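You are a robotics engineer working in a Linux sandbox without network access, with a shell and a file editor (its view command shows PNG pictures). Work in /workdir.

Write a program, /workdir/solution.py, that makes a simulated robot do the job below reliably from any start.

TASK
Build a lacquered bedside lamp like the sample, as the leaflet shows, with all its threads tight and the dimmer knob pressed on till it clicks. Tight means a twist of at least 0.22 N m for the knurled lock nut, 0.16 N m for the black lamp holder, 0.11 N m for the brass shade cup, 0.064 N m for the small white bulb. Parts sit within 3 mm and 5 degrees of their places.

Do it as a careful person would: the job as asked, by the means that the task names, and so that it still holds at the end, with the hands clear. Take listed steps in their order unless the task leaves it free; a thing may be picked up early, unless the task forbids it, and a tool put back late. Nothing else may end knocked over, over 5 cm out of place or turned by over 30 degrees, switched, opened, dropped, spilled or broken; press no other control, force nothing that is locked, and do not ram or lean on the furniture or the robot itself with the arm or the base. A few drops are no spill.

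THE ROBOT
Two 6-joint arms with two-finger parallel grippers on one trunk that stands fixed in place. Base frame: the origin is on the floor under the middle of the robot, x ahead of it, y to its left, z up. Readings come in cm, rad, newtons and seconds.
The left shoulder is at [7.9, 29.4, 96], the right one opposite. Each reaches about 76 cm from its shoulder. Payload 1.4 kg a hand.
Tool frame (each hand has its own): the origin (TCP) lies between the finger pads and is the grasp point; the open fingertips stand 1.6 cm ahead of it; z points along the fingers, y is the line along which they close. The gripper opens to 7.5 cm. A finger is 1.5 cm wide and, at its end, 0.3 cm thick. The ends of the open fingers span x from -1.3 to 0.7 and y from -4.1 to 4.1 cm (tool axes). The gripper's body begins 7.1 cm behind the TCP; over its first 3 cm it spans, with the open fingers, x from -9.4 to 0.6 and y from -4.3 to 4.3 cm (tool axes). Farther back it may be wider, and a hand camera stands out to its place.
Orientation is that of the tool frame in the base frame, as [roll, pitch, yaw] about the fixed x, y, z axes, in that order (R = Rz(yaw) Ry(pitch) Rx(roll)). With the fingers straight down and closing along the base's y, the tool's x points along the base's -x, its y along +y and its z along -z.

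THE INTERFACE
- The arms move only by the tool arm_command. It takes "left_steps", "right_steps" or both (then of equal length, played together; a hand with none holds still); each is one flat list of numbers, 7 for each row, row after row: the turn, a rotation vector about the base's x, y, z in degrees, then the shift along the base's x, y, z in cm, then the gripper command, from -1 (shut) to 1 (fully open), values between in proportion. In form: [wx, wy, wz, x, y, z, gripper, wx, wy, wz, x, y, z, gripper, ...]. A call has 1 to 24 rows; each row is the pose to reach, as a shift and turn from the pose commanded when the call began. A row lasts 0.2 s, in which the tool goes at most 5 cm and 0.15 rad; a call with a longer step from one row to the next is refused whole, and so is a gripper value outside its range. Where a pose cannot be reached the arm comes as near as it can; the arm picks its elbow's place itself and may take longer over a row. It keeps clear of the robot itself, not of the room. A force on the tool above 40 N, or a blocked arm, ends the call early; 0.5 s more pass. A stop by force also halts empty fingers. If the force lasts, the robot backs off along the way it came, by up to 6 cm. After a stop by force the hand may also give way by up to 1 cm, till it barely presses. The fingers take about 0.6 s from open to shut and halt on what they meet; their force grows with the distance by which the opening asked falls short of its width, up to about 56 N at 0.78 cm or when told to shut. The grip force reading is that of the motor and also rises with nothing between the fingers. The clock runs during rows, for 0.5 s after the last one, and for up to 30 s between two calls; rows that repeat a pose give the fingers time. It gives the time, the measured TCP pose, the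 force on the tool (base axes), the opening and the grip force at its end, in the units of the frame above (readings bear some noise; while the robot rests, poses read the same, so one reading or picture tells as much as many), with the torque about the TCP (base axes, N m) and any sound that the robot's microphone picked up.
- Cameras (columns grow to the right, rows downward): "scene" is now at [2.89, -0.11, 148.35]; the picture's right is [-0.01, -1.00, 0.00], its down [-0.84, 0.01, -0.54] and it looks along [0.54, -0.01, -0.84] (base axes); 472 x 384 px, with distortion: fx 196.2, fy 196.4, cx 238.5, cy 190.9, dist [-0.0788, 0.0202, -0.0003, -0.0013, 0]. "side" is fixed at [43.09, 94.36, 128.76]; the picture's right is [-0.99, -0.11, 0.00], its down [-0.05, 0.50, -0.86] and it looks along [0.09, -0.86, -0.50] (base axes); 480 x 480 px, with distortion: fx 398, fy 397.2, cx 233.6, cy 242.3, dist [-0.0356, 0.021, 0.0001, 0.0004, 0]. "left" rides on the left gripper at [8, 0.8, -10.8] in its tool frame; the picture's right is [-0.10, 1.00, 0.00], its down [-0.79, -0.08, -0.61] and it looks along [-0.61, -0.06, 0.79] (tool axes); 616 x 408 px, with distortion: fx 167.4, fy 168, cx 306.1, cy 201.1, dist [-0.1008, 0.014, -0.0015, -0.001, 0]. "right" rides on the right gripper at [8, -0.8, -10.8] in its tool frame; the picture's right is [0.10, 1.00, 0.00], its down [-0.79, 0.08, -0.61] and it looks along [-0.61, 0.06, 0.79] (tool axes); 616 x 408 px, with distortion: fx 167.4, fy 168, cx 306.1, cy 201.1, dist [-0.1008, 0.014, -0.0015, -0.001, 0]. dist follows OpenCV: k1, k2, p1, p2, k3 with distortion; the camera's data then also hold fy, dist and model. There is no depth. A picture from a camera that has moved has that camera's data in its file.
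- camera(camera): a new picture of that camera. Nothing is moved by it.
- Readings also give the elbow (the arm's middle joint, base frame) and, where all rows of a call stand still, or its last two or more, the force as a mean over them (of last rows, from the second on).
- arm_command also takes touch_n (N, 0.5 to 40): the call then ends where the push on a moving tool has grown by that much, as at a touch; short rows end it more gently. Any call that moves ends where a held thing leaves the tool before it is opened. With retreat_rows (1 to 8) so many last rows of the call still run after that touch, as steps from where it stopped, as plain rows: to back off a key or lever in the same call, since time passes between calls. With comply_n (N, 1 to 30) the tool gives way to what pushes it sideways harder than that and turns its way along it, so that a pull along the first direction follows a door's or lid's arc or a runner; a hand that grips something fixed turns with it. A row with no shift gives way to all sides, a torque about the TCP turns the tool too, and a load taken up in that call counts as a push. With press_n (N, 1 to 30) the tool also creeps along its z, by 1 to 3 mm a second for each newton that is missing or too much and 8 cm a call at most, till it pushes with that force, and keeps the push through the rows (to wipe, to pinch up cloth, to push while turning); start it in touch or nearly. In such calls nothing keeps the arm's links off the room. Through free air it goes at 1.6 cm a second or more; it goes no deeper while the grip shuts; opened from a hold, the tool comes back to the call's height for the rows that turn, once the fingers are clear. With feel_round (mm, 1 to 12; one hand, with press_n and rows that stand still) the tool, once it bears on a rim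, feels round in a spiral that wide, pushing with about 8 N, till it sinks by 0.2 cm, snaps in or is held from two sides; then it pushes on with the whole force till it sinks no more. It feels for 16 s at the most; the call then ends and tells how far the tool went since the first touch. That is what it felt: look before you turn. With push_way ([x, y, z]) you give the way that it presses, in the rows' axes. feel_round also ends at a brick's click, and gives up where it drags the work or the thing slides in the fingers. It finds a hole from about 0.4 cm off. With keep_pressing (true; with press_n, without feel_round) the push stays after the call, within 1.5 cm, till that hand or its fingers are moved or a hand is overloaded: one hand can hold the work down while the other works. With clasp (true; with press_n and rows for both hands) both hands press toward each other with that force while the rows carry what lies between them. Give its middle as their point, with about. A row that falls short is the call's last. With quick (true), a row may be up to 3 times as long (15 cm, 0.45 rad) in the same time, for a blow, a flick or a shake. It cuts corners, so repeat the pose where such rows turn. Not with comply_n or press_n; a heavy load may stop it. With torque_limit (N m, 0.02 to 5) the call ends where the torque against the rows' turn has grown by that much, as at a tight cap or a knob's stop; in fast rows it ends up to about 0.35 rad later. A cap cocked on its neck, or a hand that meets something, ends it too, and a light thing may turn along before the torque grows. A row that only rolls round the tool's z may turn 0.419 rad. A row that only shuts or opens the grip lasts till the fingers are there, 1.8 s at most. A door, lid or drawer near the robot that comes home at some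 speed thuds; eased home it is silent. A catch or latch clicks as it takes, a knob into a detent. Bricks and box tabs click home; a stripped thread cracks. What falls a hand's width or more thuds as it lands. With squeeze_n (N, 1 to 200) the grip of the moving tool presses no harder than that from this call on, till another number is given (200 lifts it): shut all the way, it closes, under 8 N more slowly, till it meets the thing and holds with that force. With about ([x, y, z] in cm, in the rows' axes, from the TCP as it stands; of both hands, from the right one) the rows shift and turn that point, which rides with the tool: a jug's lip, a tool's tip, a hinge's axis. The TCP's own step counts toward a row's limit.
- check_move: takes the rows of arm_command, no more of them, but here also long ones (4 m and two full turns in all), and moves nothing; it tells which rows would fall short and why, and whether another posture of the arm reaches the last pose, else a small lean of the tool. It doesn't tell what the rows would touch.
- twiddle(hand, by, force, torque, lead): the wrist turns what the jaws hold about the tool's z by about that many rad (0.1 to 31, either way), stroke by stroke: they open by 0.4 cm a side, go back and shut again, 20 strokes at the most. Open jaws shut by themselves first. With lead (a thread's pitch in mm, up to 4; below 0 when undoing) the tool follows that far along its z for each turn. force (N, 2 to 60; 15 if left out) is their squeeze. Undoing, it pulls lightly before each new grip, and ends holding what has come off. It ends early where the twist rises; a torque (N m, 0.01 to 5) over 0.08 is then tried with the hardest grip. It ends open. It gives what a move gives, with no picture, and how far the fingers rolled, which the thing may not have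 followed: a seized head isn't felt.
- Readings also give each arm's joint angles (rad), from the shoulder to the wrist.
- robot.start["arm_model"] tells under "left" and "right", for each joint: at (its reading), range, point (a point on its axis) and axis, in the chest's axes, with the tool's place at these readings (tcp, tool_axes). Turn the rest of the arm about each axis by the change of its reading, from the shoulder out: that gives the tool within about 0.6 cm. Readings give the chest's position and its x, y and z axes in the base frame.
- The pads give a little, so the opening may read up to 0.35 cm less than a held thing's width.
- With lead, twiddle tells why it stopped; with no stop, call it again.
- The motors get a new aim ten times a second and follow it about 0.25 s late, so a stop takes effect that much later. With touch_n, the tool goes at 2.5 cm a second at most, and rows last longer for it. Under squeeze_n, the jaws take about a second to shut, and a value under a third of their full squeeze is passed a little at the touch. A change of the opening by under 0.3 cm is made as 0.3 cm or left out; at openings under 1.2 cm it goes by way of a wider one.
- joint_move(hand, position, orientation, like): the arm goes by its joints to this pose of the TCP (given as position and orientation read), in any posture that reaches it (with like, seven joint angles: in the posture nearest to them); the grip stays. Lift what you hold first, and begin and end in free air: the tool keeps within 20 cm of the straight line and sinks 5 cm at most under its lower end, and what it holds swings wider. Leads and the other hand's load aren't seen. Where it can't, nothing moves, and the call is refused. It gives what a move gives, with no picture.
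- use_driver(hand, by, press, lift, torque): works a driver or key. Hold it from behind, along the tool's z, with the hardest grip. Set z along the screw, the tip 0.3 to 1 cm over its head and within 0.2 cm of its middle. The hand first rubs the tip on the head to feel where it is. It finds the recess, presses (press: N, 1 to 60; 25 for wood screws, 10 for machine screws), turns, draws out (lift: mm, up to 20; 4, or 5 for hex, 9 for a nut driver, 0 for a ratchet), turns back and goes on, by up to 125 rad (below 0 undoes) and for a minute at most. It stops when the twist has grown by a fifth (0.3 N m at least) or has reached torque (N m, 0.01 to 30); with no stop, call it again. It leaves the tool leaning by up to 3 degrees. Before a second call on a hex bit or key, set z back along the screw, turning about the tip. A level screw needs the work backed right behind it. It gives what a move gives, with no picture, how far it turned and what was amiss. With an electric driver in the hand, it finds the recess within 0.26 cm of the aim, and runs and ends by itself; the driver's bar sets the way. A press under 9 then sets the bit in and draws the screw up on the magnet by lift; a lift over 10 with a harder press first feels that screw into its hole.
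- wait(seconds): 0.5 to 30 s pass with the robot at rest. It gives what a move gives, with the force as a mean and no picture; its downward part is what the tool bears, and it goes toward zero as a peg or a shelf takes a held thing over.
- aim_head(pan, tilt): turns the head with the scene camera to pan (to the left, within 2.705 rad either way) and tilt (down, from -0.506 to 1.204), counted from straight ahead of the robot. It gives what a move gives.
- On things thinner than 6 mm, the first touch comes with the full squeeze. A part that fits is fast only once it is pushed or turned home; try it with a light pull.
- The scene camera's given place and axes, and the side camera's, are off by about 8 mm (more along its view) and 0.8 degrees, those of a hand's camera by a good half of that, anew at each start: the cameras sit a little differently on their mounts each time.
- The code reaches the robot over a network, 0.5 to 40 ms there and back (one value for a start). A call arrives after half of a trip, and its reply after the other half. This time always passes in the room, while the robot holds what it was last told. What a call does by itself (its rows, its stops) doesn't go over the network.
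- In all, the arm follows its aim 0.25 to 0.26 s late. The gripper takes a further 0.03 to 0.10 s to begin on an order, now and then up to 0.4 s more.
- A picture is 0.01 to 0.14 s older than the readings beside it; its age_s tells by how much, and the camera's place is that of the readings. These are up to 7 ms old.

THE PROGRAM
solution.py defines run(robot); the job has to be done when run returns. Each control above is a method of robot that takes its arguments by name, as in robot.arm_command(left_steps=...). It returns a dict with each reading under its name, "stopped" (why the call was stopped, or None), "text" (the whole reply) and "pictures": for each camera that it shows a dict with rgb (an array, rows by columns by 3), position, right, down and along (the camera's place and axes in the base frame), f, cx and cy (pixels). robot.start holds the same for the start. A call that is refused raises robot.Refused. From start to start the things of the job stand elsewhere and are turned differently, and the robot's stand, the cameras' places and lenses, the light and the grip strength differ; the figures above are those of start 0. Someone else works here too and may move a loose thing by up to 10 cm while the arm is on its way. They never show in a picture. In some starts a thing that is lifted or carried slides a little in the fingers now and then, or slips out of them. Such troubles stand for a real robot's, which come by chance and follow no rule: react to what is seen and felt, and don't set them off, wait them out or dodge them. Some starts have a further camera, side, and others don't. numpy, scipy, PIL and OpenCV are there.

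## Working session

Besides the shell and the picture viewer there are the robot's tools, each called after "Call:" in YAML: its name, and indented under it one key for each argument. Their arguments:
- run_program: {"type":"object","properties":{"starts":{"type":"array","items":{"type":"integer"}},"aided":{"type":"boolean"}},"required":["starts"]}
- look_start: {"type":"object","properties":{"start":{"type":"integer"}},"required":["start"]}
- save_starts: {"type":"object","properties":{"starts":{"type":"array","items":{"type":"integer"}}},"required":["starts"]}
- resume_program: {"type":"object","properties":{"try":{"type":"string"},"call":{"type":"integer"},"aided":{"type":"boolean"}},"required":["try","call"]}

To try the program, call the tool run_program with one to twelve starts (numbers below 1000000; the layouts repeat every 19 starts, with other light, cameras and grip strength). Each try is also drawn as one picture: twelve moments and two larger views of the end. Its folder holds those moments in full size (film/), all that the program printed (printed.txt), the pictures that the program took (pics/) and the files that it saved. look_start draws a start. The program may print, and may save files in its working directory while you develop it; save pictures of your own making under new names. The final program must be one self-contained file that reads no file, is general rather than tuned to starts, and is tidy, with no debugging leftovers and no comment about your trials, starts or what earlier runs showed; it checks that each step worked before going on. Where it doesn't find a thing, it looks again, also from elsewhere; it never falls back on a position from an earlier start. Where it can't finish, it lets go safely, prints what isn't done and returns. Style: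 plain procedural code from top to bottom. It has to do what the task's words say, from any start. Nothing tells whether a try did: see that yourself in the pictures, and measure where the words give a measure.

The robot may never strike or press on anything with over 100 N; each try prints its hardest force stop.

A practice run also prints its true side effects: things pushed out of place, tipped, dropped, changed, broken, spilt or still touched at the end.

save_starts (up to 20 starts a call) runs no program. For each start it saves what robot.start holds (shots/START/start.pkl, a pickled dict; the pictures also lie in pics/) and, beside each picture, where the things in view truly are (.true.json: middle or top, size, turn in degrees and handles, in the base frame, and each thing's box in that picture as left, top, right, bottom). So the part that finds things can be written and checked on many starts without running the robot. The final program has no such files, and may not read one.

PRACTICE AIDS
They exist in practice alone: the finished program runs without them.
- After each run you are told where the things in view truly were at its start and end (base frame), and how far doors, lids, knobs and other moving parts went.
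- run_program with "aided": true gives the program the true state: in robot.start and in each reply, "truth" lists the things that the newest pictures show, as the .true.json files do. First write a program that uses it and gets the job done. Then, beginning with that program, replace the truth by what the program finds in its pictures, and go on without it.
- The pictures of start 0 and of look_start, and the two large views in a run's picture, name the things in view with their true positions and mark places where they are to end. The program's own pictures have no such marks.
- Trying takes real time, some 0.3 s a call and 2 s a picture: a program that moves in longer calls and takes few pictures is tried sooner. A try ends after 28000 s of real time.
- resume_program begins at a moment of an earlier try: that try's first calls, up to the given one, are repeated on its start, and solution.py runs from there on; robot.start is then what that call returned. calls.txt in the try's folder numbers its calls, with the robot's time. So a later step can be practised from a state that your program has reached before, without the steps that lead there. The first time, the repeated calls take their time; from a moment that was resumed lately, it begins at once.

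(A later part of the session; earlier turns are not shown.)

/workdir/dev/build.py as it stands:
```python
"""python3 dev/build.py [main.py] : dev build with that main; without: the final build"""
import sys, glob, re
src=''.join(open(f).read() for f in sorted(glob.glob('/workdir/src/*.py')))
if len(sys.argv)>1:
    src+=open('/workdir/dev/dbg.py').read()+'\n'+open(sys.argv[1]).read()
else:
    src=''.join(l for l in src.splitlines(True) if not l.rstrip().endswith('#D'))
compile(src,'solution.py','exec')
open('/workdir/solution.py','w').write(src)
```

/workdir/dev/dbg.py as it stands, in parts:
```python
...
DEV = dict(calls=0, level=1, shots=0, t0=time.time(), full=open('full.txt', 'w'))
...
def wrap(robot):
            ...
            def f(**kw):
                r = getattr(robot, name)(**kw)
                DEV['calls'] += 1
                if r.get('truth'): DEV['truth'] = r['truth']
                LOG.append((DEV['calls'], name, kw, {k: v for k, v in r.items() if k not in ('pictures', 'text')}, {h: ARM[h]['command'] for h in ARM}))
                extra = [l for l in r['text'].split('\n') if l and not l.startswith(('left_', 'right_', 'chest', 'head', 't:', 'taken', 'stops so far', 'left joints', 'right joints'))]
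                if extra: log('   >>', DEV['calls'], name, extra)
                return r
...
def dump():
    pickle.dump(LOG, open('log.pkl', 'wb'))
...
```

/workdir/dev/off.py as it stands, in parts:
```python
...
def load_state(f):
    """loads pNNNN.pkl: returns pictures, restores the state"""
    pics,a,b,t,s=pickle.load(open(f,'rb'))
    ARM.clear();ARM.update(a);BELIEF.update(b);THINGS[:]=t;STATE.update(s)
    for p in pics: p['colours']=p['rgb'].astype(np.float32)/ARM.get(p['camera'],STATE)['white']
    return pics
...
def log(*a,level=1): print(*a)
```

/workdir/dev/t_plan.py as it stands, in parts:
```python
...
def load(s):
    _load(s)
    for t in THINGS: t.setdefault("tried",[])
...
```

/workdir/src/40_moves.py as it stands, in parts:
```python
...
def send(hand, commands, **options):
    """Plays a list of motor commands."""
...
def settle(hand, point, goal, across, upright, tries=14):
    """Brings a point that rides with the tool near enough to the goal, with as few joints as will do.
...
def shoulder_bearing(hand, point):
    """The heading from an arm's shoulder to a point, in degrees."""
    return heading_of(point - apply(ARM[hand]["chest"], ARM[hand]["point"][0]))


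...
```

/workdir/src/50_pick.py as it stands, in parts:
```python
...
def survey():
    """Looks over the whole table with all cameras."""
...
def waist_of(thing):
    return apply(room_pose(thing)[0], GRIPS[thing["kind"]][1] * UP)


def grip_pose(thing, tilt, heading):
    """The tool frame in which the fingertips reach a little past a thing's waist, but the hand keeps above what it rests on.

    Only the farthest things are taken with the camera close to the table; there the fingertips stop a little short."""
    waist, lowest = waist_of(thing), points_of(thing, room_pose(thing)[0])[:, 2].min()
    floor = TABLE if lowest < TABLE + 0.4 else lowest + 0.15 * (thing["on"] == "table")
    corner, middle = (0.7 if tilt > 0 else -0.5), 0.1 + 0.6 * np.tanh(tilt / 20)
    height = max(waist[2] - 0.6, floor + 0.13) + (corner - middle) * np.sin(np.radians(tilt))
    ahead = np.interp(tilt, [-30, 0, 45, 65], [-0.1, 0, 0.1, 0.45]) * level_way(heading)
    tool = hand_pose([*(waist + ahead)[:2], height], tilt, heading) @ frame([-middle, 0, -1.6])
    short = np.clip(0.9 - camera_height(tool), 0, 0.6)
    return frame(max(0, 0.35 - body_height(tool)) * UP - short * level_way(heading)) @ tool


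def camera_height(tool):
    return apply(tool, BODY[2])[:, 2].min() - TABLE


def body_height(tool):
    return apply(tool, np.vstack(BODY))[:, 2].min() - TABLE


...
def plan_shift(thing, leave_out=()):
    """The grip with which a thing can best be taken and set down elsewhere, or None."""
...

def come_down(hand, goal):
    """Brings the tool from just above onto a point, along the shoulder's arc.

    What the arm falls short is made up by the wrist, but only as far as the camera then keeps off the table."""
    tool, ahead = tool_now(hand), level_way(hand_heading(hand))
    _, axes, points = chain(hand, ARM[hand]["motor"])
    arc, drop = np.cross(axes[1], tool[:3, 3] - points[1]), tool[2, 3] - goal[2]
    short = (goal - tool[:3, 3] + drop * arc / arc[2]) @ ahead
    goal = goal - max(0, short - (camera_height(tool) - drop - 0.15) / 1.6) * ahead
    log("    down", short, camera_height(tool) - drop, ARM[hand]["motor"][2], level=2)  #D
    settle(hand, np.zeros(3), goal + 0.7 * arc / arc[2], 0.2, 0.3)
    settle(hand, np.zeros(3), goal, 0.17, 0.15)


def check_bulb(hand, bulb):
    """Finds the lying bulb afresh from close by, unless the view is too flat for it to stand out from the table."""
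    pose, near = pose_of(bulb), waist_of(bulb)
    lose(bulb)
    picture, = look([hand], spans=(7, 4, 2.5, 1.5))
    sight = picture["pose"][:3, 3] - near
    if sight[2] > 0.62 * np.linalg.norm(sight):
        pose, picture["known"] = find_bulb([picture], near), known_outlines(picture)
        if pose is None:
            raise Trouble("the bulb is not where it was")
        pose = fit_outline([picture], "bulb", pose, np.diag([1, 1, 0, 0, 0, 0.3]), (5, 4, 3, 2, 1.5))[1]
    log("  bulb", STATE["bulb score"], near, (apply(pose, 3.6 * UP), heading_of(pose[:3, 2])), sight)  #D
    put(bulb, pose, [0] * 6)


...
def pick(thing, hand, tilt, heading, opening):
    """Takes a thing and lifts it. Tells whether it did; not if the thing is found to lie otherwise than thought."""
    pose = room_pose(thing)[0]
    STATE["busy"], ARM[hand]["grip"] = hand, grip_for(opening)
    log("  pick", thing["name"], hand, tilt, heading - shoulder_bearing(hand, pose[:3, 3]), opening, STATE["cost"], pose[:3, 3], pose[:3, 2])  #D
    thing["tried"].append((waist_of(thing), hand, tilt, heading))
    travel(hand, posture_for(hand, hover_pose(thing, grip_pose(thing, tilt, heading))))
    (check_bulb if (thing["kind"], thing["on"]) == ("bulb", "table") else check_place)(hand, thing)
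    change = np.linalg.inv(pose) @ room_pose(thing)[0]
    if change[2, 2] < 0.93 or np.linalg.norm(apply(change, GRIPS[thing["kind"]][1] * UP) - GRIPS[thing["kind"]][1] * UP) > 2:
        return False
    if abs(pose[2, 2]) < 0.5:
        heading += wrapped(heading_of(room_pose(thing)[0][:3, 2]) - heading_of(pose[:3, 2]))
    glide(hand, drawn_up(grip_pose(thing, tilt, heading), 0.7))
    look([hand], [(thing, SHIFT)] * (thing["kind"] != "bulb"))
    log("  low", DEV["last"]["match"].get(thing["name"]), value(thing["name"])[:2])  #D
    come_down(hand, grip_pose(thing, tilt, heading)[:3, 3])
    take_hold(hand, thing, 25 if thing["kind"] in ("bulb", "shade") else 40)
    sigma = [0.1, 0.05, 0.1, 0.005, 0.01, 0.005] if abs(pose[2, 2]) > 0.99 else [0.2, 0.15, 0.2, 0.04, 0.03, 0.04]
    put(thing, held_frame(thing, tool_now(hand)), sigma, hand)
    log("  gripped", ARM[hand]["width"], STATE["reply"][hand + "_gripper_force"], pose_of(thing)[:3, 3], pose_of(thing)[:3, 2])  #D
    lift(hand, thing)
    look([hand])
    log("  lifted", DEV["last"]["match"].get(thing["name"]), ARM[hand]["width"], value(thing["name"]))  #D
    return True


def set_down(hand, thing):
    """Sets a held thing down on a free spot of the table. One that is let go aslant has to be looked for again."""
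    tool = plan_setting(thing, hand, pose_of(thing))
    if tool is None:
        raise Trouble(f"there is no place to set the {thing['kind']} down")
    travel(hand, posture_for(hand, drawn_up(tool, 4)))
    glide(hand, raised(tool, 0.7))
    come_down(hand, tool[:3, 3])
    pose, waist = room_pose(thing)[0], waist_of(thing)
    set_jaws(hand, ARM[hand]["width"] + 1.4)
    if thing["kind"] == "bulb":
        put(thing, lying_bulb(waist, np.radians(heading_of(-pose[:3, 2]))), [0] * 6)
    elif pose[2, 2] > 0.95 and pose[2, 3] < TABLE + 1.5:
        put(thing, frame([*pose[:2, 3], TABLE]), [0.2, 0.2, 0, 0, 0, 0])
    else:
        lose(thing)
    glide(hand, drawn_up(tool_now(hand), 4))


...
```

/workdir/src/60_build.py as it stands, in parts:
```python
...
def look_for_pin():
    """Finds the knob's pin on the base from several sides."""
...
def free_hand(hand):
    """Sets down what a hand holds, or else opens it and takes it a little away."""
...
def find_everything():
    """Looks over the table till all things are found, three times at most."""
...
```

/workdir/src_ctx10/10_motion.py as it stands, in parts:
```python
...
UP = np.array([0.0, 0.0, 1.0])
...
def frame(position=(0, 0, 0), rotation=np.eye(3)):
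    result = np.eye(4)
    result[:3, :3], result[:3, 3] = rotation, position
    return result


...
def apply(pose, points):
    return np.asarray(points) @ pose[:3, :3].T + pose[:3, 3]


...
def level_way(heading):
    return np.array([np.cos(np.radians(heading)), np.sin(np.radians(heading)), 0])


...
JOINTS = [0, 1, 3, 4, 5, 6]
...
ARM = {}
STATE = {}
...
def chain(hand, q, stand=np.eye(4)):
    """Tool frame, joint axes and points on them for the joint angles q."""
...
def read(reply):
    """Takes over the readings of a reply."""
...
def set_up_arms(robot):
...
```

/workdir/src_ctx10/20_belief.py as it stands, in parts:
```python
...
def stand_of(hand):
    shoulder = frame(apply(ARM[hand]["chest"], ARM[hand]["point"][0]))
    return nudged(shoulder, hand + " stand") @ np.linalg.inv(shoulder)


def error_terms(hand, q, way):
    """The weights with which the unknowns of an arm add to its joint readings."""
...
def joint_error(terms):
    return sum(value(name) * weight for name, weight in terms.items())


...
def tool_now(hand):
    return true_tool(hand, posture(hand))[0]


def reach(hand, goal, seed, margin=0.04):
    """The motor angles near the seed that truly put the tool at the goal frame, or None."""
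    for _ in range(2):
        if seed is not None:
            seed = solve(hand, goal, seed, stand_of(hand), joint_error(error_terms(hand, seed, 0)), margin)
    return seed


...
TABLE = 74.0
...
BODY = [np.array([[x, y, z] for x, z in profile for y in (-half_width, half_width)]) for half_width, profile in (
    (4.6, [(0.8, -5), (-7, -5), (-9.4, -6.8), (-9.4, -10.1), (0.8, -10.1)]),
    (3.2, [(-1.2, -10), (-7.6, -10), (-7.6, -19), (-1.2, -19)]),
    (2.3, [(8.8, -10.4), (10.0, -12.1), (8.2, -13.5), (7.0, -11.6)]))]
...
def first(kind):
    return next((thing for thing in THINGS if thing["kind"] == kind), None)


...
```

```bash
cd /workdir && for s in 15 34; do awk '$1>=30 && $1<=130' runs/029_start$s/full.txt | grep -v "stops so far\|follow" | cut -c1-150 | head -32; done; python3 - <<'EOF'
import sys; sys.path.insert(0,'dev')
from off import *
for s in (15,34):
  L=pickle.load(open(f'/workdir/runs/029_start{s}/log.pkl','rb'))
  fs=sorted(glob.glob(f'runs/029_start{s}/p*.pkl'))
  for i,(c,name,kw,r,cmd) in enumerate(L):
    if name=='arm_command' and kw.get('squeeze_n'):
        load_state([f for f in fs if int(f[-8:-4])<c][-1]); w=waist_of(first('knob')); o=level_way(shoulder_bearing('right',w))
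        for c,name,kw,r,cmd in L[i-2:i+1]:
            if name=='camera': continue
            q=np.array(r['right_joint angles'])[JOINTS]
            T=chain('right',q+joint_error(error_terms('right',q,0)),stand_of('right'))[0]; d=apply(T,[0.7,0,1.6])-w
            print(s,c,'tip ahead %.2f side %.2f height %.2f'%(d@o,np.cross(o,d)[2],d[2]+.95),'cam',round(camera_height(T),2),round(np.degrees(np.arccos(-T[2,2])),1),q[2],r['right_force'],r['right_width'])
EOF
```

```text
37   pin 0.41 3 181.49
37   pick knob 16 right 57 0.0 3.7 5.57 [70.35  2.89 74.  ] [-0.  0.  1.]
37     via [ 60.37 -13.39  87.06]
40   hover (0.72, 36) 0.57 0.0 [-0.07  0.04] 1.0
42   low (0.51, 36) [-0.02  0.05]
42     down 0.6 0.31 0.61
42     settle [-0.11  0.09 -0.58] [  6.32  38.79 -40.83  26.33  -5.63  12.01]
43     settle [-0.4  -0.06 -0.98] [ 0.8  19.96 22.97  7.29 -1.48  0.67]
44     settle [-0.15  0.03 -0.51] [ 0.65 24.9   1.61 14.32  0.77  0.  ]
45     settle [-0.13  0.03 -0.5 ] [-0.02 28.8  -3.73  3.28 -1.71 -1.07]
46     settle [0.16 0.17 0.19] [  0.93  26.48 -10.89  -2.88   3.69   1.25]
47     settle [0.18 0.18 0.16] [ -0.55   2.96  -4.62 -28.73  -3.48  -0.26]
48     settle [-0.03  0.08 -0.05] [  0.32  -0.51  -0.45 -20.16   1.08   0.46]
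48     settle [-0.19 -0.01 -0.75] [  0.32  -0.51  -0.45 -20.16   1.08   0.46]
49     settle [-0.11  0.04 -0.54] [ 0.8  35.28 -7.84  4.16  0.04 -0.72]
50     settle [ 0.06  0.13 -0.02] [-0.14 26.58  0.62 -6.7   1.07 -0.35]
52   width 0.0
52 TROUBLE knob 16 114.1 the fingers did not shut on the knob
83   fallen knob 16 0.72 (array([70.58,  3.04, 74.  ]), array([0., 0., 1.]))
91   pin 0.41 3 178.94
91   pick knob 16 right 57 -0.0 3.7 7.52 [70.56  3.03 74.  ] [ 0. -0.  1.]
91     via [51.87 -1.08 86.01]
93   hover (0.56, 36) 0.43 0.0 [-0.02 -0.  ] 1.0
95   low (0.61, 36) [-0.03  0.01]
95     down 0.32 0.25 0.53
95     settle [ 0.03 -0.08 -0.29] [ -4.68  30.75 -18.93  19.23   6.81 -10.72]
95     settle [-0.14 -0.17 -0.99] [ -4.68  30.75 -18.93  19.23   6.81 -10.72]
96     settle [0.2  0.03 0.37] [-1.42 20.85 -0.4  -1.19  1.74 -0.07]
97     settle [ 0.03 -0.04 -0.04] [-0.72 17.93 13.58 -5.58  1.31 -0.27]
99   width 0.0
99 TROUBLE knob 16 214.1 the fingers did not shut on the knob
30 missing []
34     via [42.91 32.88 92.25]
41   pin 0.53 4 179.14
41   pick knob 16 right 57 0.0 3.7 5.48 [70.08  2.29 74.  ] [-0. -0.  1.]
41     via [60.58 -9.71 90.9 ]
44   hover (0.61, 36) 0.45 0.0 [0.03 0.06] 1.0
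46   low (0.57, 36) [0.02 0.08]
46     down 0.42 0.32 0.6
46     settle [-0.11  0.16 -0.48] [  4.97  25.6  -15.38  11.85   6.89  11.43]
47     settle [ 0.03  0.16 -0.25] [  0.28  23.13  -6.85  -0.02 -15.57   0.52]
47     settle [-0.13  0.07 -0.95] [  0.28  23.13  -6.85  -0.02 -15.57   0.52]
48     settle [-0.03 -0.05 -0.45] [  0.5   27.31  -1.7  -22.01 -10.7   -0.8 ]
49     settle [-0.03 -0.06 -0.4 ] [ 1.29 27.07 -0.66  1.31  1.08  0.7 ]
50     settle [-0.   -0.05 -0.31] [ 0.15 27.98 -1.37  1.13  0.14  0.06]
51     settle [0.25 0.08 0.23] [ -0.56  28.42 -12.47   0.92   0.4    0.5 ]
52     settle [0.23 0.06 0.19] [ -0.32   2.58  -4.2  -29.87  -0.31  -0.1 ]
53     settle [-0.11 -0.11 -0.17] [ 0.01  0.97 -4.64 -6.76 -0.08 -0.44]
54     settle [ 0.05 -0.03  0.24] [  0.53   0.01 -12.87  36.24   0.55   0.13]
55     settle [0.15 0.01 0.39] [ 0.21 23.26 -4.61 -1.41  1.1   0.53]
56     settle [0.15 0.   0.39] [-0.91 18.7   0.97 -0.48 -0.77 -0.5 ]
57     settle [0.17 0.01 0.37] [-0.11 18.93 -2.65  0.96  0.75  0.48]
58     settle [0.16 0.   0.37] [-0.32 15.77  1.36 -0.86 -1.94 -1.26]
59     settle [0.16 0.   0.38] [ 0.18 14.55 -0.49  0.35  0.67  1.73]
60     settle [ 0.17 -0.02  0.35] [-1.14 13.44 -0.23 -0.46 -0.96 -0.62]
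63   width 0.0
63 TROUBLE knob 16 133.8 the fingers did not shut on the knob
92   fallen knob 16 0.75 (array([70.48,  2.8 , 74.  ]), array([0., 0., 1.]))
100   pin 0.38 3 179.15
100   pick knob 16 right 57 4.6 3.7 6.81 [70.47  2.82 74.  ] [-0. -0.  1.]
100     via [57.37 -0.9  86.23]
102   hover (0.68, 36) 0.49 0.0 [-0.05  0.06] 1.0
104   low (0.59, 36) [-0.06  0.05]
15 50 tip ahead -1.00 side -0.12 height 0.63 cam 0.59 56.0 0.62 [2.5, 1.1, 2.0] 3.7
15 51 tip ahead -0.95 side -0.08 height 0.72 cam 0.64 56.1 0.618 [-0.9, 1.0, 0.4] 3.7
15 52 tip ahead -0.91 side -0.22 height 0.75 cam 0.64 56.2 0.618 [-2.3, -2.0, -0.2] 0.0
15 97 tip ahead -0.58 side 0.06 height 0.73 cam 0.51 56.6 0.518 [-7.8, -4.9, 3.6] 3.7
15 98 tip ahead -0.54 side 0.06 height 0.86 cam 0.61 56.7 0.518 [-1.3, -1.3, 0.4] 3.7
15 99 tip ahead -0.54 side 0.06 height 0.86 cam 0.61 56.7 0.518 [-0.4, -0.7, -0.4] 0.0
34 61 tip ahead -0.71 side 0.16 height 0.42 cam 0.06 57.0 0.644 [2.5, 1.1, 1.4] 3.7
34 62 tip ahead -0.71 side 0.16 height 0.42 cam 0.06 57.0 0.644 [0.3, 0.8, -0.9] 3.7
34 63 tip ahead -0.71 side 0.16 height 0.42 cam 0.06 57.0 0.644 [4.1, 2.3, 0.2] 0.0
34 115 tip ahead -0.48 side -0.03 height 0.76 cam 0.06 58.2 0.564 [-3.5, -1.0, 0.5] 3.7
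34 116 tip ahead -0.48 side -0.03 height 0.76 cam 0.06 58.2 0.564 [-0.8, -0.4, 0.9] 3.7
34 117 tip ahead -0.49 side -0.04 height 0.74 cam 0.04 58.2 0.565 [5.5, 2.0, 0.5] 0.0
```

```bash
cd /workdir && python3 - <<'EOF'
def sub(f,a,b,n=1):
    s=open(f).read(); assert s.count(a)>=1,(f,a); assert n==0 or s.count(a)==n,(f,a,s.count(a)); open(f,'w').write(s.replace(a,b))
P='src/50_pick.py'
sub(P,'''    """The tool frame in which the fingertips reach a little past a thing's waist, but the hand keeps above what it rests on.

    Only the farthest things are taken with the camera close to the table; there the fingertips stop a little short."""
''','''    """The tool frame in which the fingertips reach a little past a thing's waist, but the hand keeps above what it rests on.

    Only the farthest things are taken with the camera close to the table; there the fingertips just reach the waist."""
''')
sub(P,'''    short = np.clip(0.9 - camera_height(tool), 0, 0.6)
    return frame(max(0, 0.35 - body_height(tool)) * UP - short * level_way(heading)) @ tool


def camera_height(tool):
    return apply(tool, BODY[2])[:, 2].min() - TABLE
''','''    return frame(max(0, 0.22 - body_height(tool)) * UP - 0.3 * is_flat(tool) * level_way(heading)) @ tool


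def is_flat(tool):
    """Whether a hand leans so far that its camera is close to the table."""
    return apply(tool, BODY[2])[:, 2].min() < TABLE + 0.8
''')
s=open(P).read(); a=s.index('def come_down'); b=s.index('def check_bulb')
s=s[:a]+'''def come_down(hand, goal):
    """Brings the tool from just above into a frame, along the shoulder's arc.

    A flat hand gets the last bit of reach from the elbow: the wrist would put its camera on the table."""
    arm = ARM[hand]
    tool, axes, points = chain(hand, arm["motor"])
    arc = np.cross(axes[1], tool[:3, 3] - points[1])
    above = frame(0.7 * arc / arc[2]) @ goal
    for _ in range(4 * is_flat(goal)):
        target = reach(hand, above, arm["motor"])
        if target is not None:
            send(hand, [arm["command"] + 0.7 * (target - arm["motor"])] * 3)
        log("    down", (above - tool_now(hand))[:3, 3], target is not None and (target - arm["motor"]) * 1000, arm["motor"][2], level=2)  #D
    settle(hand, np.zeros(3), above[:3, 3], 0.2, 0.3)
    settle(hand, np.zeros(3), goal[:3, 3], 0.17, 0.15)


'''+s[b:]
open(P,'w').write(s)
sub(P,'come_down(hand, grip_pose(thing, tilt, heading)[:3, 3])','come_down(hand, grip_pose(thing, tilt, heading))')
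sub(P,'come_down(hand, tool[:3, 3])','come_down(hand, tool)')
EOF
cat > dev/m7.py <<'EOF'
def run(robot):
    robot = wrap(robot); DEV['save'] = True; DEV['level'] = 0; DEV['probe'] = False
    set_up_arms(robot)
    try:
        find_everything()
        look_for_pin()
        knob = first('knob')
        for k in range(2):
            try:
                grip = plan_shift(knob)
                log(grip, level=0)
                if grip and pick(knob, *grip):
                    set_down(grip[0], knob); log('ok', level=0); break
            except Trouble as t:
                print(t); free_hand('right'); survey()
    except Trouble as t: print(t)
    finally:
        log('end', STATE['reply']['t'], 'real', round(time.time() - DEV['t0']), level=0); dump()
EOF
python3 dev/build.py dev/m7.py; cat > dev/t_tips.py <<'EOF'
import sys; sys.path.insert(0,'/workdir/dev')
from off import *
for run in sys.argv[1:]:
  L=pickle.load(open(f'{run}/log.pkl','rb'))
  fs=sorted(glob.glob(f'{run}/p*.pkl'))
  for i,(c,name,kw,r,cmd) in enumerate(L):
    if name=='arm_command' and kw.get('squeeze_n'):
        load_state([f for f in fs if int(f[-8:-4])<c][-1]); w=waist_of(first('knob')); o=level_way(shoulder_bearing('right',w))
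        for c,name,kw,r,cmd in L[i-2:i+1]:
            if name=='camera': continue
            q=np.array(r['right_joint angles'])[JOINTS]
            T=chain('right',q+joint_error(error_terms('right',q,0)),stand_of('right'))[0]; d=apply(T,[0.7,0,1.6])-w
            print(run,c,'tip ahead %.2f side %.2f height %.2f'%(d@o,np.cross(o,d)[2],d[2]+.95),'cam',round(body_height(T),2),round(np.degrees(np.arccos(-T[2,2])),1),q[2],r['right_force'],r['right_width'])
EOF
```

```text
(no output)
```

Call:
run_program:
  starts: [15,34,53]

```text
start 15: the program ran to its end; ended at 143 s after 71 calls; force stops 0; side effects: none; picture: runs/030_start15/film.png
truly, at the start (base frame, cm): red cone middle [52.8, 31.4, 74.9], turned -42.0 degrees; yellow disc middle [49.7, 46.8, 74.4], turned 98.0 degrees; green bead middle [64.3, 23.1, 74.9], turned 163.0 degrees; brass spacer middle [43.7, 5.0, 74.4], turned -73.0 degrees; black vase middle [40.8, 25.3, 75.6], turned 140.0 degrees; brass spacer middle [64.9, 32.6, 74.4], turned -33.0 degrees; red bead middle [42.0, 35.3, 74.9], turned 154.0 degrees; yellow disc middle [39.3, 57.3, 74.4], turned 102.0 degrees; blue bead middle [57.1, 41.2, 74.9], turned -135.0 degrees; green neck middle [36.3, 17.9, 74.7], turned -85.0 degrees; amber lamp shade middle [69.9, 11.2, 77.9], turned -61.0 degrees; black shade crown middle [53.2, 21.5, 75.0], turned 180.0 degrees; knurled lock nut middle [55.3, -16.7, 74.4], turned -59.0 degrees; black lamp holder middle [44.4, 14.3, 75.7], turned -19.0 degrees; brass shade cup middle [38.9, -34.3, 74.7], turned -32.0 degrees; small white bulb middle [47.5, -0.6, 75.3], turned 119.0 degrees
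truly, at the end (base frame, cm): red cone middle [52.8, 31.4, 74.9], turned -42.0 degrees; yellow disc middle [49.7, 46.8, 74.4], turned 98.0 degrees; green bead middle [64.3, 23.1, 74.9], turned 163.0 degrees; brass spacer middle [43.7, 5.0, 74.4], turned -73.0 degrees; black vase middle [40.8, 25.3, 75.6], turned 140.0 degrees; brass spacer middle [64.9, 32.6, 74.4], turned -33.0 degrees; red bead middle [42.0, 35.3, 74.9], turned 154.0 degrees; yellow disc middle [39.3, 57.3, 74.4], turned 102.0 degrees; blue bead middle [57.1, 41.2, 74.9], turned -135.0 degrees; green neck middle [36.3, 17.9, 74.7], turned -85.0 degrees; amber lamp shade middle [69.9, 11.2, 77.9], turned -61.0 degrees; black shade crown middle [53.2, 21.5, 75.0], turned 180.0 degrees; knurled lock nut middle [55.3, -16.7, 74.4], turned -59.0 degrees; black lamp holder middle [44.4, 14.3, 75.7], turned -19.0 degrees; brass shade cup middle [38.9, -34.3, 74.7], turned -32.0 degrees; small white bulb middle [47.5, -0.6, 75.3], turned 119.0 degrees
missing []
('right', 58, 27.04, 3.7)
ok
end 143.3 real 120

start 34: the program ran to its end; ended at 149 s after 73 calls; force stops 0; side effects: none; picture: runs/030_start34/film.png
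truly, at the start (base frame, cm): red cone middle [52.8, 31.4, 74.9], turned -42.0 degrees; yellow disc middle [49.7, 46.8, 74.4], turned 98.0 degrees; green bead middle [64.3, 23.1, 74.9], turned 163.0 degrees; brass spacer middle [43.7, 5.0, 74.4], turned -73.0 degrees; black vase middle [40.8, 25.3, 75.6], turned 140.0 degrees; brass spacer middle [64.9, 32.6, 74.4], turned -33.0 degrees; red bead middle [42.0, 35.3, 74.9], turned 154.0 degrees; yellow disc middle [39.3, 57.3, 74.4], turned 102.0 degrees; blue bead middle [57.1, 41.2, 74.9], turned -135.0 degrees; green neck middle [36.3, 17.9, 74.7], turned -85.0 degrees; amber lamp shade middle [69.9, 11.2, 77.9], turned -61.0 degrees; black shade crown middle [53.2, 21.5, 75.0], turned 180.0 degrees; knurled lock nut middle [55.3, -16.7, 74.4], turned -59.0 degrees; black lamp holder middle [44.4, 14.3, 75.7], turned -19.0 degrees; brass shade cup middle [38.9, -34.3, 74.7], turned -32.0 degrees; small white bulb middle [47.5, -0.6, 75.3], turned 119.0 degrees
truly, at the end (base frame, cm): red cone middle [52.8, 31.4, 74.9], turned -42.0 degrees; yellow disc middle [49.7, 46.8, 74.4], turned 98.0 degrees; green bead middle [64.3, 23.1, 74.9], turned 163.0 degrees; brass spacer middle [43.7, 5.0, 74.4], turned -73.0 degrees; black vase middle [40.8, 25.3, 75.6], turned 140.0 degrees; brass spacer middle [64.9, 32.6, 74.4], turned -33.0 degrees; red bead middle [42.0, 35.3, 74.9], turned 154.0 degrees; yellow disc middle [39.3, 57.3, 74.4], turned 102.0 degrees; blue bead middle [57.1, 41.2, 74.9], turned -135.0 degrees; green neck middle [36.3, 17.9, 74.7], turned -85.0 degrees; amber lamp shade middle [69.9, 11.2, 77.9], turned -61.0 degrees; black shade crown middle [53.2, 21.5, 75.0], turned 180.0 degrees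; knurled lock nut middle [55.3, -16.7, 74.4], turned -59.0 degrees; black lamp holder middle [44.4, 14.3, 75.7], turned -19.0 degrees; brass shade cup middle [38.9, -34.3, 74.7], turned -32.0 degrees; small white bulb middle [47.5, -0.6, 75.3], turned 119.0 degrees
missing []
('right', 56, 26.75, 3.7)
ok
end 149.0 real 120

start 53: the program ran to its end; ended at 151 s after 75 calls; force stops 0; side effects: none; picture: runs/030_start53/film.png
truly, at the start (base frame, cm): red cone middle [52.8, 31.4, 74.9], turned -42.0 degrees; yellow disc middle [49.7, 46.8, 74.4], turned 98.0 degrees; green bead middle [64.3, 23.1, 74.9], turned 163.0 degrees; brass spacer middle [43.7, 5.0, 74.4], turned -73.0 degrees; black vase middle [40.8, 25.3, 75.6], turned 140.0 degrees; brass spacer middle [64.9, 32.6, 74.4], turned -33.0 degrees; red bead middle [42.0, 35.3, 74.9], turned 154.0 degrees; yellow disc middle [39.3, 57.3, 74.4], turned 102.0 degrees; blue bead middle [57.1, 41.2, 74.9], turned -135.0 degrees; green neck middle [36.3, 17.9, 74.7], turned -85.0 degrees; amber lamp shade middle [69.9, 11.2, 77.9], turned -61.0 degrees; black shade crown middle [53.2, 21.5, 75.0], turned 180.0 degrees; knurled lock nut middle [55.3, -16.7, 74.4], turned -59.0 degrees; black lamp holder middle [44.4, 14.3, 75.7], turned -19.0 degrees; brass shade cup middle [38.9, -34.3, 74.7], turned -32.0 degrees; small white bulb middle [47.5, -0.6, 75.3], turned 119.0 degrees
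truly, at the end (base frame, cm): red cone middle [52.8, 31.4, 74.9], turned -42.0 degrees; yellow disc middle [49.7, 46.8, 74.4], turned 98.0 degrees; green bead middle [64.3, 23.1, 74.9], turned 163.0 degrees; brass spacer middle [43.7, 5.0, 74.4], turned -73.0 degrees; black vase middle [40.8, 25.3, 75.6], turned 140.0 degrees; brass spacer middle [64.9, 32.6, 74.4], turned -33.0 degrees; red bead middle [42.0, 35.3, 74.9], turned 154.0 degrees; yellow disc middle [39.3, 57.3, 74.4], turned 102.0 degrees; blue bead middle [57.1, 41.2, 74.9], turned -135.0 degrees; green neck middle [36.3, 17.9, 74.7], turned -85.0 degrees; amber lamp shade middle [69.9, 11.2, 77.9], turned -61.0 degrees; black shade crown middle [53.2, 21.5, 75.0], turned 180.0 degrees; knurled lock nut middle [55.3, -16.7, 74.4], turned -59.0 degrees; black lamp holder middle [44.4, 14.3, 75.7], turned -19.0 degrees; brass shade cup middle [38.9, -34.3, 74.7], turned -32.0 degrees; small white bulb middle [47.5, -0.6, 75.3], turned 119.0 degrees
missing []
('right', 58, 26.95, 3.7)
ok
end 150.6 real 122
```

```bash
cd /workdir && ls && wc -l src/* && cat dev/build.py && cat dev/m5.py
```

```text
dev
pics
runs
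shots
solution.py
src
src_ctx10
src_ctx5
src_ctx8
src_ctx9
start0
v
   119 src/10_motion.py
   244 src/20_belief.py
   557 src/30_vision.py
   302 src/40_moves.py
   421 src/50_pick.py
   476 src/60_build.py
  2119 total
"""python3 dev/build.py [main.py] : dev build with that main; without: the final build"""
import sys, glob, re
src=''.join(open(f).read() for f in sorted(glob.glob('/workdir/src/*.py')))
if len(sys.argv)>1:
    src+=open('/workdir/dev/dbg.py').read()+'\n'+open(sys.argv[1]).read()
else:
    src=''.join(l for l in src.splitlines(True) if not l.rstrip().endswith('#D'))
compile(src,'solution.py','exec')
open('/workdir/solution.py','w').write(src)
full_run = run
def run(robot):
    robot = wrap(robot); DEV['save'] = True; DEV['level'] = 0; DEV['probe'] = bool(robot.start.get('truth'))
    try: full_run(robot)
    finally:
        log('end', STATE['reply']['t'], 'real', round(time.time() - DEV['t0']), level=0); dump()
```

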